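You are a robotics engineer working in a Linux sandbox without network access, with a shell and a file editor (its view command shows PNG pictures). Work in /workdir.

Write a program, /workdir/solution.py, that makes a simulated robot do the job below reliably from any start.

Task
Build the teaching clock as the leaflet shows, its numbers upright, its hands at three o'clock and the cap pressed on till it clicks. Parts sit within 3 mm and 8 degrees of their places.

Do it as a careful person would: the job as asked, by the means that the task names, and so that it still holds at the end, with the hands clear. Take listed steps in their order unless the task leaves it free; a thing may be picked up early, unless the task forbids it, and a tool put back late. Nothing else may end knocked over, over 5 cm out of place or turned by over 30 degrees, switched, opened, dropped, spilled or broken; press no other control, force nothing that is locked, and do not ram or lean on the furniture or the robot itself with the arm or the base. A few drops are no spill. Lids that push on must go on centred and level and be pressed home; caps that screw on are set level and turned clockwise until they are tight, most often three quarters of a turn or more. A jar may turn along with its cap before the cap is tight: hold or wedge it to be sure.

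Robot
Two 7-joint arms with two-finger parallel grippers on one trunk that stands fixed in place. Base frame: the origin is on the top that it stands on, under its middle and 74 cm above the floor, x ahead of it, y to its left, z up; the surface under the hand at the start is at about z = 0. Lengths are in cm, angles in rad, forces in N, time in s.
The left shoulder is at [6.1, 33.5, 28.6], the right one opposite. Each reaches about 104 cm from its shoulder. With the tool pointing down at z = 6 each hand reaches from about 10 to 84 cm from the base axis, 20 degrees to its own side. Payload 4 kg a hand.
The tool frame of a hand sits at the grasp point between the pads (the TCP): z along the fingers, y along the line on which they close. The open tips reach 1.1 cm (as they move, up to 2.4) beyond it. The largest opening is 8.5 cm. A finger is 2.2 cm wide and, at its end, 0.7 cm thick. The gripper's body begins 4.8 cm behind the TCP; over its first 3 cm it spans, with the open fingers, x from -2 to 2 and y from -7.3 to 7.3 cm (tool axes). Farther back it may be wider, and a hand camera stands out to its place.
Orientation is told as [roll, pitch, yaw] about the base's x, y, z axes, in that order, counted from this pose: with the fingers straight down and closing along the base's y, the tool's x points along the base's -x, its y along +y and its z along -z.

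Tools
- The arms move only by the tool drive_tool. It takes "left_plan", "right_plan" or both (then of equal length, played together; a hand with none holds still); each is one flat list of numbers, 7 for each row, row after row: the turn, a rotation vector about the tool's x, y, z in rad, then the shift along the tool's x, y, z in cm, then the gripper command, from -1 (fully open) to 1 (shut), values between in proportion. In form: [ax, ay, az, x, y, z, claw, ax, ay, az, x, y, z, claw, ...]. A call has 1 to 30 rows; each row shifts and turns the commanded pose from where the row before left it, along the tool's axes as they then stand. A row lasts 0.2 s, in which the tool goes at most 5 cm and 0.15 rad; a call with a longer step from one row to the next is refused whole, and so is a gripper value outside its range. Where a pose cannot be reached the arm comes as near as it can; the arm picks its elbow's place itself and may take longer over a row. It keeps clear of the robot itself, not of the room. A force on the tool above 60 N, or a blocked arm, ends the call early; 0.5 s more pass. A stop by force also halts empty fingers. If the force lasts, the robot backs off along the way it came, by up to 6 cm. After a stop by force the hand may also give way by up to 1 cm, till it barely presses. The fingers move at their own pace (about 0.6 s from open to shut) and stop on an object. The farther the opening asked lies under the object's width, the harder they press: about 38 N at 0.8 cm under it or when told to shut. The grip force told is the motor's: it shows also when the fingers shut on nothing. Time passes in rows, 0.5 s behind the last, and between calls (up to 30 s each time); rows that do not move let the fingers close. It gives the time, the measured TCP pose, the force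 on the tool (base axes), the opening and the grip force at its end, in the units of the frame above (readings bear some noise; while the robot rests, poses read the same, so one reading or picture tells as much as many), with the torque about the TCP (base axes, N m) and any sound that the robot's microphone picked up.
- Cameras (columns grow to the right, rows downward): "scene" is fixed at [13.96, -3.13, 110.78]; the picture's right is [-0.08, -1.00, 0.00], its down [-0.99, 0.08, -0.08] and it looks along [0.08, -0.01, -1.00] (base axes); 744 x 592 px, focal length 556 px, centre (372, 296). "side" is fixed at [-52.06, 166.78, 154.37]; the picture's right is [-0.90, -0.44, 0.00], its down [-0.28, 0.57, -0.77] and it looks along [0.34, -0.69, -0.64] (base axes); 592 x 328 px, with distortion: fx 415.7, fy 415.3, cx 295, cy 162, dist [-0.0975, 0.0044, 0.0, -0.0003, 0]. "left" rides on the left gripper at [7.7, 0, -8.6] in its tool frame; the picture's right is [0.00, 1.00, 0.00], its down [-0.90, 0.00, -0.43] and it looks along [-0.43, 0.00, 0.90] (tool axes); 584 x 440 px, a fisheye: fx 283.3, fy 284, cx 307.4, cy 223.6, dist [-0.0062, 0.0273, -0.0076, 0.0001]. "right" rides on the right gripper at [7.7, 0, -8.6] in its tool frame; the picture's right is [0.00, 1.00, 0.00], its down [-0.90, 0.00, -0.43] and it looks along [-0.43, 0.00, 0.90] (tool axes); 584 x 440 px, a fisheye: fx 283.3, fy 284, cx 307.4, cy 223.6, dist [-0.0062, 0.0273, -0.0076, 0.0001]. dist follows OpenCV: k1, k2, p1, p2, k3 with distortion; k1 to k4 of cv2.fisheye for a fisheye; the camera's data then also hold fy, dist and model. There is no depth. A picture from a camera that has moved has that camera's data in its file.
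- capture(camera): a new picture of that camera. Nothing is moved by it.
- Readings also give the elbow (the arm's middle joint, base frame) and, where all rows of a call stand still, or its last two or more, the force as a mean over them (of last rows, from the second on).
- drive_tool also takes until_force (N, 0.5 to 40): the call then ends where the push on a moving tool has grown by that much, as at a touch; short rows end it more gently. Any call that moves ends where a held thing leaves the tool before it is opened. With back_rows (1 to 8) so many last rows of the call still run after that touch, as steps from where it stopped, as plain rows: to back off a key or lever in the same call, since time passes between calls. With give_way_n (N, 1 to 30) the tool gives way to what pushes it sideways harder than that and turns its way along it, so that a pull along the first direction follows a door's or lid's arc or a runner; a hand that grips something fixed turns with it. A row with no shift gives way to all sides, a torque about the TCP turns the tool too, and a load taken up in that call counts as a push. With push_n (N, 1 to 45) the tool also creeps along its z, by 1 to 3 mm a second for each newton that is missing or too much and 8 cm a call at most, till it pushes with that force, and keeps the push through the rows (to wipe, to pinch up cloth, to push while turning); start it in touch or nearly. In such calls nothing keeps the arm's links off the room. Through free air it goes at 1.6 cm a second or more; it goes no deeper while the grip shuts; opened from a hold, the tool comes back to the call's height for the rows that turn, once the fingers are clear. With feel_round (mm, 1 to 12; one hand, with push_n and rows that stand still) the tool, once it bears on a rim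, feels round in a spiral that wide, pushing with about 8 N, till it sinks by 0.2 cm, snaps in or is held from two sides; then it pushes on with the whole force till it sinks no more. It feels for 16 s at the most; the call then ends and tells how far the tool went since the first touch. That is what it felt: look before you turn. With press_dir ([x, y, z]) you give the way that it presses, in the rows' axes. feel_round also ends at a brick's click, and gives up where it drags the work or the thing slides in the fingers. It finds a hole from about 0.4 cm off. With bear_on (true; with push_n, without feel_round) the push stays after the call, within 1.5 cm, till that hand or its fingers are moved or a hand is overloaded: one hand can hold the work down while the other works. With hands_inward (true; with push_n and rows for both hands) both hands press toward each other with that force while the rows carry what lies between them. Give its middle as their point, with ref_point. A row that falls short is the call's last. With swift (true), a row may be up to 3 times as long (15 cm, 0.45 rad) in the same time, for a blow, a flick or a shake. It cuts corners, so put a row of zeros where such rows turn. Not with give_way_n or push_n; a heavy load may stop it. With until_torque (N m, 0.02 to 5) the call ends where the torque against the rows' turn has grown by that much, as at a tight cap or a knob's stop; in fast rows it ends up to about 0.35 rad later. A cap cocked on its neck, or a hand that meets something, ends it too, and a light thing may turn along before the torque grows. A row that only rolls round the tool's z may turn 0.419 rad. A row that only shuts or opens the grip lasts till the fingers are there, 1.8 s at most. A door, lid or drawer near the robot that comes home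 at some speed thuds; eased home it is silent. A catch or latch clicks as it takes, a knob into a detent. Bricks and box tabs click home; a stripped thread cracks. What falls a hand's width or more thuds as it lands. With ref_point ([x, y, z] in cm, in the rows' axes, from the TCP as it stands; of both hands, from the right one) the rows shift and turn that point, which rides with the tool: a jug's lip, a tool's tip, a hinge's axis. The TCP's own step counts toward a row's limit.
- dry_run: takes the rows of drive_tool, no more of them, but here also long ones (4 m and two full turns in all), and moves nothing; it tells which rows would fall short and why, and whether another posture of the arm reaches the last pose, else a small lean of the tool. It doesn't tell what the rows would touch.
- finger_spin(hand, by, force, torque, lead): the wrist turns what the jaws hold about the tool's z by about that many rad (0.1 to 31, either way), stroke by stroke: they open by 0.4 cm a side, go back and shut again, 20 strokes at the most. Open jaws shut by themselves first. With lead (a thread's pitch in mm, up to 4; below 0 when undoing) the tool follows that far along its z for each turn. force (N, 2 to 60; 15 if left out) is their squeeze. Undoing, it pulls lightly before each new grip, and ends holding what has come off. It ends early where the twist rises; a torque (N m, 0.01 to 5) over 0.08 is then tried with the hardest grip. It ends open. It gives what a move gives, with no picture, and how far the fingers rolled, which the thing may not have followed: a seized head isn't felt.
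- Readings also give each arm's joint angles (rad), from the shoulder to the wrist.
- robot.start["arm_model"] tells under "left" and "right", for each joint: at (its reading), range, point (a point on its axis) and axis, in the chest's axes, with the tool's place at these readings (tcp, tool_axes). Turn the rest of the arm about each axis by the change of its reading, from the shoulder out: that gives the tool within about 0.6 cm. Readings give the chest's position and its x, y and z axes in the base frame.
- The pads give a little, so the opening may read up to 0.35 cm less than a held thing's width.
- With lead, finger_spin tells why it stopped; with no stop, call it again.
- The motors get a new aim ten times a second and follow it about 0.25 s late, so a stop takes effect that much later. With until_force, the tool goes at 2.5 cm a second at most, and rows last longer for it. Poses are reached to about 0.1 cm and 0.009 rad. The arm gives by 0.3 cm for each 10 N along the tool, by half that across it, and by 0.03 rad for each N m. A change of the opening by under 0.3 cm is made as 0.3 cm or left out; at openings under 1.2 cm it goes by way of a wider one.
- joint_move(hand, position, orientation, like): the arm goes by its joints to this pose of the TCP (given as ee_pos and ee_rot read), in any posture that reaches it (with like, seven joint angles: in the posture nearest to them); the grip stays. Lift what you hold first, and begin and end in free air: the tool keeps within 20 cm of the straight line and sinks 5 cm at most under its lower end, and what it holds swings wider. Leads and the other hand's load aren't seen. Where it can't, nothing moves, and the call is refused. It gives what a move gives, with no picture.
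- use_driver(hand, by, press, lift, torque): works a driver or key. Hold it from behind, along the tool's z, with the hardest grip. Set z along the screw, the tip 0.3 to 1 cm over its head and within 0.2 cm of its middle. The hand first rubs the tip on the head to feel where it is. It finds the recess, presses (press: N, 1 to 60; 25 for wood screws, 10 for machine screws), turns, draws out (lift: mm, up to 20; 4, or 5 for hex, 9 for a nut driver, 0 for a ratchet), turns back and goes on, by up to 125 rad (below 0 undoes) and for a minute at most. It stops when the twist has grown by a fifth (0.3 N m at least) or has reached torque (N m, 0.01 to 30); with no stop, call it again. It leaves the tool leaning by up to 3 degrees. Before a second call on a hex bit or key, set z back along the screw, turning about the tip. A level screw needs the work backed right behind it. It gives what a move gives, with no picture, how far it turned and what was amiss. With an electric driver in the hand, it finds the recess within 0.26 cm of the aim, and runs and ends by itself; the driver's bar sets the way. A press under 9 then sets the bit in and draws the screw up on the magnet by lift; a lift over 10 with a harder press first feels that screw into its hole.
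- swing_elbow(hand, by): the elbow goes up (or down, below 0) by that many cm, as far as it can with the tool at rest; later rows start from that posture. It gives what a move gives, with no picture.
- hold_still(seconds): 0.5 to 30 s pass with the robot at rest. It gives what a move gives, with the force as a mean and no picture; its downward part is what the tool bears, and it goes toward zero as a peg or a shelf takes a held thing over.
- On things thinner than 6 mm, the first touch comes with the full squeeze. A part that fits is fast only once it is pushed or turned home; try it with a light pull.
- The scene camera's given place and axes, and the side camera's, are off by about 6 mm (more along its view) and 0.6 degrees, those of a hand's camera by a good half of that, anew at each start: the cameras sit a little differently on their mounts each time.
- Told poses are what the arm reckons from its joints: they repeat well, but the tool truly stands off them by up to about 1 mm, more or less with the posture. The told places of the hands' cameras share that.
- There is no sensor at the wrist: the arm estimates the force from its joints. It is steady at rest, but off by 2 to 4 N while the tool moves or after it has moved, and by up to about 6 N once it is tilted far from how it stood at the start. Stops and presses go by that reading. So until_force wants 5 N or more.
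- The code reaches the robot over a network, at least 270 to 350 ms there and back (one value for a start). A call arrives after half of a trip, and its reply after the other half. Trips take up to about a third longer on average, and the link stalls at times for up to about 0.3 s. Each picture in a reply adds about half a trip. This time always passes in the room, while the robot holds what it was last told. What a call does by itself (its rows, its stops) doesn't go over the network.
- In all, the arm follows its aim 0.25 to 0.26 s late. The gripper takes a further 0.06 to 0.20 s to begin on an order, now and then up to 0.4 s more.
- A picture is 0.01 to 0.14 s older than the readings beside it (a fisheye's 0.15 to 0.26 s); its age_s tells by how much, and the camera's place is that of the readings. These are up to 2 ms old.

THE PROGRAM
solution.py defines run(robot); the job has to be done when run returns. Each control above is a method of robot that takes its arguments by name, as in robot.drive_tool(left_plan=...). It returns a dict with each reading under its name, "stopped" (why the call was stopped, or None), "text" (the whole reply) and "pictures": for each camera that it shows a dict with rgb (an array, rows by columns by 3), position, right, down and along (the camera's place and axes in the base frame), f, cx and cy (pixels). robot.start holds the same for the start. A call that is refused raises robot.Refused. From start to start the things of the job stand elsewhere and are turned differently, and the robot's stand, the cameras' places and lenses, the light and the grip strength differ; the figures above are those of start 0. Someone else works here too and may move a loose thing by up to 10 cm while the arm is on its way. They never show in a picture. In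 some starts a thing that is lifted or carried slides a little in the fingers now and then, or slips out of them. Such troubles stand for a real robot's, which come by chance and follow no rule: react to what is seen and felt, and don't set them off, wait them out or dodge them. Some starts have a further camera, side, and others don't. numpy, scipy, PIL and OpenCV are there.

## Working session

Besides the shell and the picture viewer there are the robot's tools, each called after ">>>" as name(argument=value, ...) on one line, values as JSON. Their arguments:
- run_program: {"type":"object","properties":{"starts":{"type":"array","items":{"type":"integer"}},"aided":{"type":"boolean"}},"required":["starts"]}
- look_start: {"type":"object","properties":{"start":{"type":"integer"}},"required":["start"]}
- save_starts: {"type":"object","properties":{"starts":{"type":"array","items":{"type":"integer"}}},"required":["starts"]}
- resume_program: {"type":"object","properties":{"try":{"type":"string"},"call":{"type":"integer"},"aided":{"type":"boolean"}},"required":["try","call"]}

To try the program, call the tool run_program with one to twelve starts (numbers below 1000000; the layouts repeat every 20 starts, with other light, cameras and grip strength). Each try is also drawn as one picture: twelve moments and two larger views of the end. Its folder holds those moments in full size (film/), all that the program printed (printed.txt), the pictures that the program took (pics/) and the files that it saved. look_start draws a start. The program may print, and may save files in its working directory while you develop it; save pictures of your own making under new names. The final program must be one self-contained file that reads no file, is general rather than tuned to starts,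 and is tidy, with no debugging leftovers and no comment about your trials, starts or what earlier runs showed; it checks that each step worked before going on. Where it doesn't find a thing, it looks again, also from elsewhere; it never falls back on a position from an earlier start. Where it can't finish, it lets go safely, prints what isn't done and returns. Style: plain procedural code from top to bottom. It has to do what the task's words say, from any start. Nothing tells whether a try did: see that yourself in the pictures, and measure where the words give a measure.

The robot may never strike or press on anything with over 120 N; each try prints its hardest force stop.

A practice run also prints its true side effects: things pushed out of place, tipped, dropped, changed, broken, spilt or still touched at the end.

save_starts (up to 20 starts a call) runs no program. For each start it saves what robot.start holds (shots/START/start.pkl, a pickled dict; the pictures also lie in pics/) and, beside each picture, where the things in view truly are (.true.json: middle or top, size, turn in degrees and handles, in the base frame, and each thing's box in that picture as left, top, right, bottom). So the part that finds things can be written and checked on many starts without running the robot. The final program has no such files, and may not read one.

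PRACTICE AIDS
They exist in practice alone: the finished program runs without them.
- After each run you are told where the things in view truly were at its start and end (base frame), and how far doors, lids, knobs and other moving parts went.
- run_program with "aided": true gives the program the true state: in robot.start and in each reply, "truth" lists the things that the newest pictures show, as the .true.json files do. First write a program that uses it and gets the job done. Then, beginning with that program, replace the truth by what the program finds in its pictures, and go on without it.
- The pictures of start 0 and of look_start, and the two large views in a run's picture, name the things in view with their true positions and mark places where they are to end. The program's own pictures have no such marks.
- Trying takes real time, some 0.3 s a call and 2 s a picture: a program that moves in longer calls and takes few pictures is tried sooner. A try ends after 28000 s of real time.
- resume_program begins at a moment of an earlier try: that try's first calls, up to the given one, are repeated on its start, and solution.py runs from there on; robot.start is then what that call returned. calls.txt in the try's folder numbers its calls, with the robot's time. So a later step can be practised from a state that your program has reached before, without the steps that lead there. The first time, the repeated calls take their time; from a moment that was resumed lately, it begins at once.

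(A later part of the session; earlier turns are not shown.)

```bash
cd /workdir; ls; ls dev; wc -l dev/*.py; cat dev/s1_kit.py
```

```text
dev
pics
runs
shots
solution.py
start0
base.py
calib0.py
cam.py
glyph.py
glyph2.py
gt.py
ink.pk
kin.py
kin2.py
mont.py
s1_kit.py
s2_vision.py
shapes.py
tv.py
   36 dev/base.py
   53 dev/calib0.py
   21 dev/cam.py
   43 dev/glyph.py
   16 dev/glyph2.py
   10 dev/gt.py
   23 dev/kin.py
   24 dev/kin2.py
    8 dev/mont.py
  155 dev/s1_kit.py
  308 dev/s2_vision.py
    7 dev/shapes.py
   19 dev/tv.py
  723 total
"""Builds the teaching clock: twelve number blocks, hour hand, spacer ring, minute hand, cap.

Lengths are in cm, angles in rad, poses are 4 x 4 matrices in the base frame.
A part's frame lies in its underside: x to the right of its number (along a hand), z up.
The face's frame lies on the table under the pin: x toward three o'clock, y toward twelve.
"""
import cv2
import numpy as np
from numpy.linalg import inv, norm
from scipy.optimize import least_squares
from scipy.spatial.transform import Rotation


class Trouble(Exception):
    """A step could not be done."""


# ---------------------------------------------------------------- geometry

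def pose(at=(0, 0, 0), turn=(0, 0, 0)):
    T = np.eye(4)
    T[:3, :3] = Rotation.from_rotvec(turn).as_matrix()
    T[:3, 3] = at
    return T


def flat(x, y, z, yaw=0.0):
    return pose((x, y, z), (0, 0, yaw))


def carry(T, points):
    return points @ T[:3, :3].T + T[:3, 3]


def turn_of(T):
    return Rotation.from_matrix(T[:3, :3]).as_rotvec()


def yaw_of(T):
    return np.arctan2(T[1, 0], T[0, 0])


def tilt_of(T):
    return np.arccos(np.clip(T[2, 2], -1, 1))


def wrap(angle):
    return (angle + np.pi) % (2 * np.pi) - np.pi


def unit(v):
    return v / (norm(v, axis=-1, keepdims=True) + 1e-9)


def lifted(points, z):
    return np.concatenate([points, np.broadcast_to(z, points.shape[:-1])[..., None]], -1)


def polygon(sides, a, b, first=0.0):
    t = np.radians(first) + 2 * np.pi * np.arange(sides) / sides
    return np.stack([a * np.cos(t), b * np.sin(t)], 1)


def along(loops, spacing):
    """Evenly spaced points on closed loops, with the normals to the right of their way."""
    points, normals = [np.zeros((0, 2))], [np.zeros((0, 2))]
    for loop in loops:
        edges = np.roll(loop, -1, 0) - loop
        ends = np.cumsum(norm(edges, axis=1))
        s = np.arange(spacing / 2, ends[-1], spacing)
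        k = np.searchsorted(ends, s)
        points.append(loop[k] + edges[k] - unit(edges[k]) * (ends[k] - s)[:, None])
        normals.append(unit(edges[k])[:, ::-1] * [1, -1])
    return np.vstack(points), np.vstack(normals)


# ---------------------------------------------------------------- the kit

FACE_RADIUS, FACE_TOP, DIAL_RADIUS, PIN_TOP = 14.0, 2.0, 7.8, 5.8
POCKET_RING, POCKET_FLOOR, TRAY_FLOOR, BEVEL = 10.6, 1.0, 0.4, 0.08

# Outlines of the printed figures in 0.1 mm, the ink on the left; a slash begins a hole.
FIGURES = {
    "0": "-2,72 -26,65 -39,50 -46,25 -47,-12 -44,-34 -31,-58 -15,-69 5,-71 26,-65 41,-47 48,-19 "
         "49,17 45,41 36,58 20,70 / 0,50 15,44 21,15 19,-30 14,-43 2,-48 -11,-44 -18,-24 -17,30 -11,44",
    "1": "-7,70 -42,48 -42,27 -8,47 -8,-48 -44,-48 -44,-69 52,-69 52,-48 20,-48 20,70",
    "2": "-32,64 -46,46 -47,33 -23,31 -12,46 1,49 13,43 16,29 8,14 -40,-30 -50,-49 -50,-69 47,-69 "
         "47,-46 -17,-46 -6,-31 15,-14 39,12 45,28 41,52 28,65 8,72 -12,72",
    "3": "-6,72 -21,69 -35,61 -47,36 -23,34 -14,48 0,52 15,47 20,35 17,21 8,14 -13,12 -13,-9 8,-11 "
         "22,-24 21,-39 13,-48 1,-50 -15,-47 -25,-32 -50,-35 -41,-56 -28,-66 -11,-71 13,-71 36,-62 "
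         "48,-44 49,-27 43,-12 24,2 41,17 46,40 40,56 29,66 15,71",
    "4": "5,70 -53,-20 -53,-41 10,-41 10,-69 36,-69 36,-41 55,-41 55,-20 36,-20 36,70 "
         "/ 10,38 10,-20 -29,-20",
    "5": "-41,70 -45,-8 -22,-8 -7,1 7,0 17,-9 21,-26 16,-41 2,-48 -12,-46 -24,-32 -50,-35 -46,-50 "
         "-36,-62 -19,-70 10,-71 35,-58 46,-42 49,-24 41,6 22,21 7,24 -19,17 -16,49 40,49 40,70",
    "6": "-4,72 -27,62 -39,44 -47,15 -48,-20 -42,-41 -29,-60 -13,-69 5,-71 26,-65 39,-54 46,-41 49,-17 "
         "41,6 25,19 3,21 -19,10 -16,35 -5,47 9,48 21,36 45,40 40,54 28,66 13,71 "
         "/ -2,0 11,-3 20,-17 19,-36 5,-48 -10,-44 -17,-28 -16,-10",
    "7": "-47,70 -47,48 19,48 -7,5 -22,-30 -28,-69 0,-69 7,-23 20,8 46,48 46,70",
    "8": "0,72 -19,69 -33,62 -43,49 -46,36 -42,19 -27,3 -46,-13 -49,-40 -35,-62 -10,-71 14,-70 34,-62 "
         "48,-39 45,-13 26,3 41,18 45,36 40,54 24,68 / -9,-7 6,-7 17,-15 19,-36 10,-49 -10,-49 "
         "-20,-38 -20,-19 / -8,52 7,52 16,41 15,23 5,14 -8,14 -17,24 -17,42",
    "9": "3,72 -18,69 -31,63 -43,50 -49,30 -45,4 -32,-14 -15,-21 0,-20 20,-10 14,-39 1,-48 -12,-46 "
         "-21,-34 -45,-38 -35,-60 -10,-71 9,-70 30,-57 42,-38 48,-12 47,18 39,48 22,67 "
         "/ -7,49 9,47 18,33 19,19 11,4 0,0 -12,3 -21,20 -18,38",
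}


def printed(number, size):
    text = str(number)
    return [(np.array([p.split(",") for p in loop.split()], float)
             + [112 * (i - (len(text) - 1) / 2), 0]) * size / 100
            for i, figure in enumerate(text) for loop in FIGURES[figure].split("/")]


def block(number, outline, turns, grips, hue, saturation, size=1.0, ink=1):
    """turns: the outline's symmetry; grips: closing directions in degrees; ink: white 1, black -1."""
    hour = number * np.pi / 6
    return dict(name=f"block {number}", outline=np.array(outline, float), height=2.4, turns=turns,
                grips=grips, hue=hue, saturation=saturation, marks=printed(number, size), ink=ink,
                seat=flat(POCKET_RING * np.sin(hour), POCKET_RING * np.cos(hour), POCKET_FLOOR),
                mouth=FACE_TOP, round=False)


def pin_part(name, outline, height, seat, hue, saturation, bore=True):
    is_round = np.ptp(norm(outline, axis=1)) < 0.01
    return dict(name=name, outline=outline, height=height, turns=1, hue=hue, saturation=saturation,
                grips=range(0, 180, 15) if is_round else (90,), ink=0, seat=seat, mouth=PIN_TOP,
                marks=[polygon(24, 0.47, 0.47)] if bore else [], round=is_round)


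def hand_outline(length):
    side = np.vstack([[(length - 1.2, 0.6)], polygon(36, 1.8, 1.8, 5)[2:16], [(-3.1, 0.87)]])
    return np.vstack([[(length, 0)], side, side[::-1] * [1, -1]])


BLOCKS = [
    block(1, [(-1.45, -1.45), (1.45, -1.45), (1.45, 1.45), (-1.45, 1.45)], 4, (0, 90), 3, 0.4),
    block(2, polygon(14, 2.0, 1.32), 2, (90,), 120, 0.36),
    block(3, polygon(3, 2.3, 2.3, 90), 3, (30, 90, 150), 49, 0.5, size=0.8, ink=-1),
    block(4, polygon(4, 1.7, 2.15), 2, (38.3, 141.7), 277, 0.18, size=0.84),
    block(5, polygon(5, 1.95, 1.95, 90), 5, (18, 54, 90, 126, 162), 26, 0.5),
    block(6, [(-2, -1.3), (2, -1.3), (1.1, 1.3), (-1.1, 1.3)], 1, (90,), 218, 0.25),
    block(7, [(-1.1, -1.85), (1.1, -1.85), (1.1, 1.85), (-1.1, 1.85)], 2, (0, 90), 330, 0.1, ink=-1),
    block(8, polygon(8, 1.87, 1.87, 22.5), 8, (0, 45, 90, 135), 185, 0.35),
    block(9, polygon(16, 2.1, 2.7)[:9] - [0, 1.2], 1, (90,), 3, 0.35),
    block(10, [(-2.1, -1.2), (1.1, -1.2), (2.1, 1.2), (-1.1, 1.2)], 2, (90, 157.4), 122, 0.36, size=0.84),
    block(11, polygon(6, 1.98, 1.98), 6, (30, 90, 150), 26, 0.5, size=0.84),
    block(12, polygon(16, 1.75, 1.75), 16, np.arange(11.25, 180, 22.5), 218, 0.25, size=0.84),
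]
HOUR = pin_part("hour hand", hand_outline(5.8), 1.0, flat(0, 0, FACE_TOP), 3, 0.35)
RING = pin_part("spacer ring", polygon(36, 1.57, 1.57), 0.8, flat(0, 0, FACE_TOP + 1.0), None, 0)
MINUTE = pin_part("minute hand", hand_outline(8.4), 1.0, flat(0, 0, FACE_TOP + 1.8, np.pi / 2), 218, 0.25)
CAP = pin_part("cap", polygon(36, 1.22, 1.22), 1.9, flat(0, 0, FACE_TOP + 2.8), 49, 0.5, bore=False)
KIT = BLOCKS + [HOUR, RING, MINUTE, CAP]  # in the leaflet's order
```

```bash
cd /workdir; cat dev/s2_vision.py
```

```text
# ---------------------------------------------------------------- pictures

def make_view(picture, mount=np.eye(4), gains=1.0):
    """A picture with its camera's pose; mount corrects that pose and gains the colour cast."""
    told = np.eye(4)
    told[:3, :3] = Rotation.from_matrix(
        np.array([picture["right"], picture["down"], picture["along"]]).T).as_matrix()
    told[:3, 3] = picture["position"]
    raw = cv2.GaussianBlur(np.asarray(picture["rgb"], np.float32) / 255, (0, 0), 0.7)
    burnt = np.clip((raw.min(2, keepdims=True) - 0.85) / 0.15, 0, 1)
    return dict(image=(raw * (burnt + (1 - burnt) * gains)).astype(np.float32), told=told, T=told @ mount,
                focal=np.array([picture["f"], picture.get("fy", picture["f"])]),
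                centre=np.array([picture["cx"], picture["cy"]]), dist=picture.get("dist", [0, 0]),
                fisheye=picture.get("model") == "fisheye", free=np.ones(raw.shape[:2], np.float32))


def project(view, points, T=None):
    local = carry(inv(view["T"] if T is None else T), points)
    radius = norm(local[..., :2], axis=-1) + 1e-9
    angle = np.arctan2(radius, local[..., 2])
    r = np.minimum(angle, 1.6) if view["fisheye"] else np.tan(np.minimum(angle, 1.0))
    terms = view["dist"][:4 if view["fisheye"] else 2]
    r = r * (1 + sum(k * r ** (2 * i + 2) for i, k in enumerate(terms)))
    return view["centre"] + view["focal"] * local[..., :2] * (r / radius)[..., None]


def sample(image, pixels):
    pixels = pixels.astype(np.float32)
    return cv2.remap(image, pixels[..., 0], pixels[..., 1], cv2.INTER_LINEAR)


def plan_view(view, T, half, scale):
    """The plane z = 0 of T seen from above: its grid (rows y, columns x), colours and unhidden cells."""
    ticks = np.arange(-round(half * scale), round(half * scale) + 1) / scale
    grid = np.stack(np.meshgrid(ticks, ticks), -1)
    pixels = project(view, carry(T, lifted(grid, 0.0)))
    return grid, sample(view["image"], pixels), sample(view["free"], pixels)


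def likeness(part, colours):
    """From 0 to 1: how well these colours match the part's paint."""
    hue, saturation, value = np.moveaxis(cv2.cvtColor(colours, cv2.COLOR_RGB2HSV), -1, 0)
    if part["hue"] is None:
        return np.clip((0.62 - value) / 0.2, 0, 1) * np.clip((0.42 - saturation) / 0.12, 0, 1)
    width = 13 if 20 < part["hue"] < 60 else 17 if part["hue"] < 20 else 32
    off = np.degrees(wrap(np.radians(hue - part["hue"]))) / width
    return (np.exp(-off ** 4) * np.clip(saturation / part["saturation"] * 4 - 3, 0, 1)
            * np.clip(value / 0.1, 0, 1))


def edge_field(colours):
    """Edge directions as complex numbers of twice the angle, near 1 in size at any clear edge."""
    tones = np.sqrt(colours + 0.02)
    tones = tones + 1.5 * (tones - tones.mean(2, keepdims=True))
    slope = cv2.Sobel(tones, -1, 1, 0) + 1j * cv2.Sobel(tones, -1, 0, 1)
    return (slope ** 2).sum(2) / ((np.abs(slope) ** 2).sum(2) + 0.03)


def match_outline(field, scale, cells, points, normals, yaws):
    """Scores an outline at the cells (column, row) for each yaw; gives the best score and yaw per cell."""
    pad = int(norm(points, axis=1).max() * scale) + 2
    field = np.pad(field, pad).astype(np.complex64)
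    width = field.shape[1]
    origins = (cells + pad) @ [1, width]
    scores = []
    for yaw in yaws:
        spin = np.exp(1j * yaw)
        offsets = np.round(points @ [1, 1j] * spin * scale)
        expected = np.conj((normals @ [1, 1j] * spin) ** 2).astype(np.complex64)
        found = field.ravel()[origins[:, None] + (offsets.real + offsets.imag * width).astype(int)]
        scores.append((found * expected).real.mean(1))
    return np.max(scores, 0), yaws[np.argmax(scores, 0)]


def cross_sections(view, points, tangents, outward, reach):
    """Colours across model edges in half pixels. Gives pixels, picture normals, offsets and colours."""
    pixels = project(view, points)
    normals = unit(project(view, points + 0.02 * tangents) - pixels)[:, ::-1] * [1, -1]
    normals *= np.sign(((project(view, points + 0.02 * outward) - pixels) * normals).sum(1))[:, None]
    steps = int(2 * reach) + 5
    offsets = np.arange(-steps, steps + 1) / 2
    spots = pixels[:, None] + normals[:, None] * offsets[:, None]
    free = sample(view["free"], spots)[:, steps - 4:steps + 5].min(1) > 0.5
    return pixels, normals, offsets, sample(view["image"], spots), free


def peaks(response, offsets, reach):
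    """The offset and height of each row's best peak within reach, nearer ones preferred."""
    left, middle, right = response[:, :-2], response[:, 1:-1], response[:, 2:]
    s = offsets[1:-1]
    merit = middle * (middle >= left) * (middle > right) * (abs(s) <= reach) * np.exp(-(s / reach) ** 2)
    rows, k = np.arange(len(merit)), merit.argmax(1)
    a, b, c = left[rows, k], middle[rows, k], right[rows, k]
    return s[k] + np.clip((a - c) / (a - 2 * b + c - 1e-9), -1, 1) / 4, b * (merit[rows, k] > 0)


def edge_errors(view, edges, T, camera=None):
    """Weighted distances in pixels between model points at pose T and the edges found for them."""
    shift = project(view, carry(T, edges["points"]), camera) - edges["pixels"]
    return (shift * edges["normals"]).sum(1) * edges["weights"]


def pixels_per_cm(view, point):
    return view["focal"][0] / norm(point - view["T"][:3, 3])


# ---------------------------------------------------------------- seeing the face

def search_face(view, centre, half):
    """The face's rough pose and its score, from its two rims and then its pockets."""
    scale = 4
    grid, colours, _ = plan_view(view, flat(*centre, FACE_TOP), half + FACE_RADIUS, scale)
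    value = cv2.blur(colours.min(2), (7 * scale, 7 * scale))
    cells = np.argwhere((abs(grid).max(2) <= half) & (value > 0.25))[:, ::-1]
    if not len(cells):
        return None, 0.0
    field = edge_field(colours)
    rims = along([polygon(90, r, r) for r in (DIAL_RADIUS, FACE_RADIUS)], 1.0)
    scores, _ = match_outline(field, scale, cells, *rims, np.zeros(1))
    best = cells[scores.argmax()]
    pockets = along([b["outline"] * 1.03 + b["seat"][:2, 3] for b in BLOCKS], 0.4)
    near = cells[abs(cells - best).max(1) <= 2]
    fits, yaws = match_outline(field, scale, near, *pockets, np.radians(np.arange(0, 360, 1.0)))
    x, y = grid[best[1], best[0]] + centre
    return flat(x, y, 0, yaws[fits.argmax()]), scores.max()


def dial_edges(view, face, reach):
    """Finds the dial's rim and ticks within reach (cm) of where the face's pose puts them."""
    rim, minutes, hours = polygon(120, 1, 1, 1.5), polygon(60, 1, 1), polygon(12, 1, 1)
    ticks = np.vstack([hours * 6.8, hours * 7.1, hours * 7.4] + [minutes * 7.3, minutes * 7.45] * (reach < 0.3))
    points = lifted(np.vstack([rim * DIAL_RADIUS, ticks]), FACE_TOP)
    across = lifted(np.vstack([rim, unit(ticks)[:, ::-1] * [-1, 1]]), 0.0) @ face[:3, :3].T
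    reach = max(reach * pixels_per_cm(view, face[:3, 3]), 1.5)
    pixels, normals, offsets, colours, free = cross_sections(
        view, carry(face, points), np.cross(across, face[:3, 2]), across, reach)
    light = colours.mean(2)
    pale = colours[..., 2] - 0.5 * colours[..., 0]
    blueness = colours[..., 2] / (colours[..., 0] + 0.01)
    white_to_wood = np.clip(np.roll(blueness, 4, 1) - np.roll(blueness, -4, 1), 0, 0.1) * 10
    white_to_wood *= np.minimum(np.roll(blueness, 4, 1) > 0.7, np.roll(light, -4, 1) > 0.4 * light)
    sides = np.minimum(np.roll(light, 4, 1), np.roll(light, -4, 1)) + 0.01
    on_rim = (np.arange(len(points)) < len(rim))[:, None]
    response = np.where(on_rim, -np.gradient(pale, axis=1) / (light + 0.05) * white_to_wood * 3,
                        (1 - light / sides) * (blueness > 0.7) * (sides > 0.15))
    offset, height = peaks(response, offsets, reach)
    good = free & (height > 0.04)
    return dict(points=points[good], normals=normals[good], weights=np.clip(height[good] / 0.12, 0, 1),
                pixels=(pixels + normals * offset[:, None])[good])


def fit_face(view, face, play=0.1):
    """Fits the face's pose to the dial. play is the doubt about its height. Gives pose and edges."""
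    start = face
    x = np.zeros(6)
    stiffness = 0.3 / np.array([5, 5, play, play / 25, play / 25, 1])
    for reach in (1.0, 0.5, 0.25, 0.15):
        edges = dial_edges(view, face, reach)
        x = least_squares(lambda x: np.r_[edge_errors(view, edges, start @ pose(x[:3], x[3:])), x * stiffness],
                          x, loss="cauchy", f_scale=0.3 + reach * 2, x_scale=[1, 1, 1, 0.1, 0.1, 0.1]).x
        face = start @ pose(x[:3], x[3:])
    close = abs(edge_errors(view, edges, face)) < 0.6 * edges["weights"]
    return face, {key: value[close] for key, value in edges.items()}


def calibrate(views, face):
    """The camera's offset on its mount and the face's pose, from several views of the dial."""
    seen = [(view, fit_face(view, face, play=0.5)[1]) for view in views]
    seen = [(view, edges) for view, edges in seen if len(edges["points"]) > 80]
    if len(seen) < 3:
        return None, face

    def errors(x):
        mount, moved = pose(x[:3], x[3:6]), face @ flat(*x[6:10])
        rows = [x[:3], x[3:6] * 50, x[8:9] * 5]
        for (view, edges), slack in zip(seen, x[10:].reshape(-1, 6)):
            rows += [edge_errors(view, edges, moved, view["told"] @ mount @ pose(slack[:3], slack[3:])),
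                     slack[:3] * 10, slack[3:] * 250]
        return np.concatenate(rows)

    x = least_squares(errors, np.zeros(10 + 6 * len(seen)), x_scale="jac").x
    return pose(x[:3], x[3:6]), face @ flat(*x[6:10])


def white_gains(views, face):
    """Colour gains that make the dial's white neutral."""
    spots = carry(face, lifted(np.stack([polygon(60, r, r) for r in (2.5, 3.5, 4.3, 6.3)]), FACE_TOP))
    colours = np.vstack([sample(v["image"], project(v, spots)).reshape(-1, 3) for v in views])
    white = colours[(colours.max(1) < 0.96) & (colours.min(1) > np.maximum(0.35, 0.65 * colours.max(1)))]
    if len(white) < 20:
        return 1.0
    tint = np.median(white / white.mean(1, keepdims=True), 0)
    return tint ** -0.7


# ---------------------------------------------------------------- seeing the parts

def search_part(view, part, centre, half, floor, count=3):
    """Likely poses of an upright part that stands at the height floor, best first, with their scores."""
    scale = 8
    size = norm(part["outline"], axis=1).max()
    grid, colours, free = plan_view(view, flat(*centre, floor + part["height"]), half + size, scale)
    kernel = cv2.circle(np.zeros((19, 19), np.float32), (9, 9), 7, 1.0, 2)
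    paint = cv2.filter2D(likeness(part, colours) * free, -1, kernel / kernel.sum())
    paint *= abs(grid).max(2) <= half
    cells = np.argwhere(paint > 0.3)[:, ::-1]
    if not len(cells):
        return []
    field = cv2.GaussianBlur((edge_field(colours) * free).astype(np.complex64).view(np.float32)
                             .reshape(*free.shape, 2), (0, 0), 0.6) @ [1, 1j]
    busy = cv2.blur(abs(field), (4 * scale, 4 * scale))
    cells = cells[np.argsort(-(np.minimum(paint, 0.6) * busy)[cells[:, 1], cells[:, 0]])[:4000]]
    yaws = np.linspace(0, 2 * np.pi, 1 if part["round"] else int(size * 28), endpoint=False)
    scores, yaws = match_outline(field, scale, cells, *along([part["outline"]] + part["marks"], size / 9), yaws)
    scores *= np.minimum(paint[cells[:, 1], cells[:, 0]] + 0.4, 1)
    found = []
    while len(found) < count and scores.max() > 0.25:
        k = scores.argmax()
        found.append((flat(*(grid[cells[k, 1], cells[k, 0]] + centre), floor, yaws[k]), scores[k]))
        scores[norm(cells - cells[k], axis=1) < 1.5 * scale] = 0
    return found


def part_edges(view, part, T, reach, sunk=0.0):
    """Finds the part's silhouette and marks within reach (cm). Its lowest sunk cm are hidden."""
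    eye = carry(inv(T), view["T"][:3, 3])
    top = part["height"]
    bevel = 0.3 if part is CAP else BEVEL
    rim, rim_out = along([part["outline"]], 0.12)
    facing = ((eye[:2] - rim) * rim_out).sum(1)
    lean = np.arctan2(abs(facing), eye[2] - top)
    rim = rim - rim_out * (bevel * (1 - np.cos(lean)))[:, None]
    rim_z = np.where(facing > 0, bevel * (1 - np.sin(lean)) * (part is not CAP), top - bevel * (1 - np.sin(lean)))
    marks, marks_out = along(part["marks"], 0.08)
    points = np.vstack([lifted(rim, rim_z), lifted(marks, top - (0 if part["ink"] else BEVEL / 2))])
    outward = lifted(np.vstack([rim_out, marks_out]), 0.0) @ T[:3, :3].T
    reach = max(reach * pixels_per_cm(view, T[:3, 3]), 1.5)
    pixels, normals, offsets, colours, free = cross_sections(
        view, carry(T, points), np.cross(outward, T[:3, 2]), outward, reach)
    is_mark = np.arange(len(points)) >= len(rim)
    tones = colours + 1.5 * (colours - colours.mean(2, keepdims=True))
    response = norm(np.gradient(tones, axis=1), axis=2)
    paint = likeness(part, colours)
    inside, outside = np.roll(paint, 4, 1), np.roll(paint, -4, 1)
    response[~is_mark] *= (np.minimum(0.1 + 2 * inside, 1) * (1 - 0.85 * outside))[~is_mark]
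    if part["ink"]:
        ink = colours.min(2) if part["ink"] > 0 else -colours.max(2)
        response[is_mark] = -2 * np.gradient(ink, axis=1)[is_mark]
    offset, height = peaks(response, offsets, reach)
    shown = (free | is_mark) & (points[:, 2] >= sunk)
    weights = np.clip(height / 0.03 - 0.3, 0, 1) * np.where(is_mark & (part["ink"] == 0), 0.5, 1.0)
    return dict(points=points[shown], normals=normals[shown], weights=weights[shown], is_mark=is_mark[shown],
                pixels=(pixels + normals * offset[:, None])[shown])


def fit_part(view, part, start, doubt, sunk=0.0):
    """Fits a part's pose to its edges; doubt is that of start along and about the part's own axes.

    Gives the pose and the share of the silhouette and of the marks that was found there.
    """
    T, x = start, np.zeros(8)
    stiffness = 1.0 / np.r_[doubt, 0.5, 0.5]
    for reach in (0.4, 0.25, 0.15, 0.1):
        edges = part_edges(view, part, T, reach, sunk)
        if len(edges["points"]) < 20:
            return start, 0.0, 0.0

        def errors(x):
            bloom = np.where(edges["is_mark"], x[6], x[7]) * edges["weights"]
            return edge_errors(view, edges, start @ pose(x[:3], x[3:6])) + bloom

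        for _ in range(3):
            trust = 1 / np.sqrt(1 + (errors(x) / (0.1 + 4 * reach)) ** 2)
            slopes = np.stack([errors(x + step) - errors(x) for step in np.eye(8) * 1e-4], 1) / 1e-4
            x = x - np.linalg.lstsq(np.vstack([slopes * trust[:, None], np.diag(stiffness)]),
                                    np.r_[errors(x) * trust, x * stiffness], rcond=None)[0]
        T = start @ pose(x[:3], x[3:6])
    hit = (edges["weights"] > 0.2) & (abs(errors(x)) < edges["weights"])
    shares = [hit[kind].mean() if kind.any() else 1.0 for kind in (~edges["is_mark"], edges["is_mark"])]
    return T, shares[0], shares[1]


def number_match(view, part, T):
    """Correlation of the block's top with its number as printed."""
    scale = 30
    grid, colours, _ = plan_view(view, T @ flat(0, 0, part["height"]), 1.1, scale)
    drawn, top = np.zeros((2, *grid.shape[:2]), np.float32)
    for canvas, loops in ((drawn, part["marks"]), (top, [part["outline"] * 0.8])):
        corners = [np.round((loop - grid[0, 0]) * scale * 16).astype(np.int32) for loop in loops]
        cv2.fillPoly(canvas, corners, 1.0, shift=4)
    drawn = cv2.GaussianBlur(drawn, (0, 0), max(1.0, scale / pixels_per_cm(view, T[:3, 3])))
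    ink = colours.min(2) if part["ink"] > 0 else -colours.max(2)
    return float(np.nan_to_num(np.corrcoef(drawn[top > 0], ink[top > 0] + 1e-6 * grid[top > 0][:, 0])[0, 1]))


def measure_part(view, part, T):
    """Refines a rough pose of an upright part. Gives the pose and how sure it is, from 0 to 1."""
    doubt = (1, 1, 0.15, 0.003, 0.003, 0.001 if part["round"] else 0.3)
    T, rim, marks = fit_part(view, part, T, doubt)
    if not part["ink"]:
        return T, min(rim + 0.1, marks + 0.35, 1.0)
    turned = [T @ flat(0, 0, 0, 2 * np.pi * k / part["turns"]) for k in range(part["turns"])]
    turned.sort(key=lambda option: -number_match(view, part, option))
    fits = [fit_part(view, part, option, doubt) for option in turned[:2]]
    match, T, rim = max(((number_match(view, part, f[0]), f[0], f[1]) for f in fits), key=lambda f: f[0])
    return T, min(rim + 0.3, match)
```

```bash
cd /workdir; cat dev/kin2.py; cat dev/base.py; cat dev/tv.py; cat dev/mont.py; cat dev/kin.py
```

```text
def rv(v): return Rot.from_rotvec(v).as_matrix()
def arm_zero(start,h):
    m=start['arm_model'][h]; C=np.array(start['chest axes']).T; c=np.array(start['chest position'])
    P=np.array(m['point']+[m['tcp']])@C.T+c; A=np.array(m['axis'])@C.T; T=C@np.array(m['tool_axes']).T
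    for j in range(7):
        R=rv(-A[j]/np.linalg.norm(A[j])*m['at'][j]); P[j+1:]=(P[j+1:]-P[j])@R.T+P[j]; A[j+1:]=A[j+1:]@R.T; T=R@T
    return dict(P=P,A=A,T=T,lim=np.array(m['range']))
def zyz(M,s):
    return np.stack([np.arctan2(s*M[:,1,2],s*M[:,0,2]),s*np.arccos(np.clip(M[:,2,2],-1,1)),np.arctan2(s*M[:,2,1],-s*M[:,2,0])],1)
def ik(a,p,R,sw):
    P=a['P']; Sh=np.array([P[0,0],P[0,1],P[1,2]]); l1,l2,l3=P[3,2]-P[1,2],P[5,2]-P[3,2],P[7,2]-P[5,2]
    d=p-l3*R[:,2]-Sh; n=np.linalg.norm(d); d=d/n
    if not abs(l1-l2)<n<l1+l2: return np.zeros((0,8))
    up=np.array([0,0,1.])-d*d[2]; up/=np.linalg.norm(up); side=np.cross(up,d)
    c=(l1*l1+n*n-l2*l2)/(2*l1*n)
    u=c*d+np.sqrt(1-c*c)*(np.cos(sw)[:,None]*up+np.sin(sw)[:,None]*side)
    f=(n*d-l1*u)/l2; y=np.cross(u,f); y/=np.linalg.norm(y,axis=1)[:,None]
    M3=np.stack([np.cross(y,u),y,u],2); M4=np.stack([np.cross(y,f),y,f],2)
    W=M4.transpose(0,2,1)@R@a['T'].T
    sg=np.where(np.abs(a['A'][:,2])>.5,np.sign(a['A'][:,2]),1)
    q4=np.arccos((u*f).sum(1))[:,None]
    return np.vstack([np.hstack([np.hstack([zyz(M3,s),q4,zyz(W,t)])*sg,sw[:,None]]) for s in (1,-1) for t in (1,-1)])
def margin(a,q): return np.minimum(q[:,:7]-a['lim'][:,0],a['lim'][:,1]-q[:,:7])
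def tool(yaw,pitch): return rv([0,0,yaw])@rv([0,pitch,0])@R0
import time, pickle
import numpy as np, cv2
from scipy.spatial.transform import Rotation as Rot
R0=np.diag([-1.,1.,-1.])
def rot(rpy): return Rot.from_euler('xyz',rpy).as_matrix()@R0
def rpy(R): return [float(v) for v in Rot.from_matrix(R@R0).as_euler('xyz')]
S={'cmd':{}}
def pose(h): 
    r=S['last']; return np.array(r[h+'_ee_pos'],float), rot(r[h+'_ee_rot'])
def rows_to(p0,Ra,p1,Rb,g,step=4.0,astep=0.14,nmin=1):
    w=Rot.from_matrix(Ra.T@Rb).as_rotvec()
    n=max(nmin,int(np.ceil(max(np.linalg.norm(p1-p0)/step,np.linalg.norm(w)/astep))))
    out=[];R=Ra
    for i in range(n):
        out.append(list(w/n)+list(R.T@(p1-p0)/n)+[g])
        R=R@Rot.from_rotvec(w/n).as_matrix()
    return out
def move(robot,h,p,R,g=-1,step=4.0,still=0,**kw):
    p0,Ra=S['cmd'].get(h) or pose(h); p=np.array(p,float)
    rows=rows_to(p0,Ra,p,R,g,step)+[[0]*6+[g]]*still
    for i in range(0,len(rows),30):
        r=robot.drive_tool(**{h+'_plan':[float(x) for row in rows[i:i+30] for x in row]},**kw)
        S['last']=r
    m,Rm=pose(h); e=Rot.from_matrix(Rm@R.T).as_rotvec()
    S['cmd'][h]=(p,R) if not r['stopped'] and np.linalg.norm(m-p)<.5 else None
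    print('move',h,np.round(p,2),'err',np.round(m-p,2),np.round(e,3),'F',r[h+'_wrist_force'],'gap',r[h+'_finger_gap'],r[h+'_gripper_force'],'t',r['time_s'],r['stopped'] or '',[ (k,r[k]) for k in r if not k.startswith(('left_','right_','chest','truth','pictures','text','time','stopped','left joints','right joints'))] or '')
    return r
def jm(robot,h,p,R,sw,fam=0):
    q=ik(S[h],np.array(p,float),R,np.radians([sw]))[fam]
    r=robot.joint_move(hand=h,position=[float(v) for v in p],orientation=rpy(R),like=[float(v) for v in q[:7]])
    S['last']=r; S['cmd'][h]=(np.array(p,float),R)
def snap(robot,cam,name):
    r=robot.capture(camera=cam)
    d=dict(r); d['last']={k:v for k,v in S['last'].items() if k!='pictures'}
    pickle.dump(d,open(name+'.pkl','wb'))
    return r
import sys,pickle,time,json,glob; sys.path.insert(0,'/workdir/dev')
exec(open('/workdir/dev/s1_kit.py').read()); exec(open('/workdir/dev/s2_vision.py').read())
from mont import mont,load
np.set_printoptions(precision=3,suppress=True,linewidth=170)
NAMES=['square','oval','triangle','diamond','pentagon','trapezium','oblong','octagon','half-round','slanted','hexagon','round','hour','spacer','minute','cap']
def truepose(t):
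    n=t['name'].split()[0]
    if n=='teaching': return flat(*t['centre'][:2],0,np.radians(t['yaw']))
    p=KIT[NAMES.index(n)]; o=p['outline']; yaw=np.radians(t['yaw']+(90 if n in('hour','minute') else 0))
    return flat(*t['centre'][:2],t['foot_top_z'][0],yaw)@flat(*(-(o.max(0)+o.min(0))/2),0)
def truths(L): return {t['name'].split()[0]:truepose(t) for t in L if t['name'].split()[0] in NAMES+['teaching']}
def diff(A,B): D=inv(A)@B; return np.r_[B[:3,3]-A[:3,3],np.degrees(turn_of(D))]
def draw(view,part,T,half=60,s=3,sunk=0):
    e=part_edges(view,part,T,.1,sunk); u=project(view,carry(T,np.array([0,0,part['height']/2])))
    M=np.array([[-s,0,half*s+s*u[0]],[0,-s,half*s+s*u[1]]])
    im=cv2.warpAffine((view['image'].clip(0,1)*255).astype(np.uint8),M,(2*half*s,2*half*s),flags=cv2.INTER_CUBIC)
    err=edge_errors(view,e,T)
    for p,w,r in zip(project(view,carry(T,e['points']))@M[:,:2].T+M[:,2],e['weights'],err): cv2.circle(im,(int(round(p[0])),int(round(p[1]))),1,(0,255,255) if w>.2 and abs(r)<w else (255,0,255),-1)
    return im
import sys; sys.path.insert(0,'/workdir/dev')
from cam import *
def mont(I,cols,out='/tmp/a.png',s=1):
    I=[cv2.resize(i,None,fx=s,fy=s,interpolation=cv2.INTER_CUBIC) if s!=1 else i for i in I]
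    h=max(i.shape[0] for i in I); w=max(i.shape[1] for i in I)
    I=[cv2.copyMakeBorder(i if i.ndim==3 else np.dstack([i]*3),0,h-i.shape[0],0,w-i.shape[1],cv2.BORDER_CONSTANT) for i in I]
    while len(I)%cols: I.append(np.zeros_like(I[0]))
    cv2.imwrite(out,np.vstack([np.hstack(I[k:k+cols]) for k in range(0,len(I),cols)])[...,::-1])
import numpy as np
from scipy.spatial.transform import Rotation as Rot
R0=np.diag([-1.,1.,-1.])
def rv(v): return Rot.from_rotvec(v).as_matrix()
def arm_zero(start,h):
    m=start['arm_model'][h]; C=np.array(start['chest axes']).T; c=np.array(start['chest position'])
    P=np.array(m['point']+[m['tcp']])@C.T+c; A=np.array(m['axis'])@C.T; T=C@np.array(m['tool_axes']).T
    for j in range(7):
        R=rv(-A[j]/np.linalg.norm(A[j])*m['at'][j]); P[j+1:]=(P[j+1:]-P[j])@R.T+P[j]; A[j+1:]=A[j+1:]@R.T; T=R@T
    return dict(P=P,A=A,T=T,lim=np.array(m['range']))
def fk(a,q):
    R=np.eye(3); p=a['P'][0]; out=[p]
    for j in range(7):
        R=R@rv(a['A'][j]/np.linalg.norm(a['A'][j])*q[j]); p=p+R@(a['P'][j+1]-a['P'][j]); out.append(p)
    return np.array(out),R@a['T']
if __name__=='__main__':
    import pickle
    np.set_printoptions(precision=3,suppress=True)
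    s=pickle.load(open('/workdir/shots/5/start.pkl','rb'))
    for h in ('left','right'):
        a=arm_zero(s,h); print(a['P'],a['A'],a['T'])
    a=arm_zero(s,'left')
    print(fk(a,[-1.388, 0.136, -1.422, 1.93, 0.145, 1.194, 3.053]))
```

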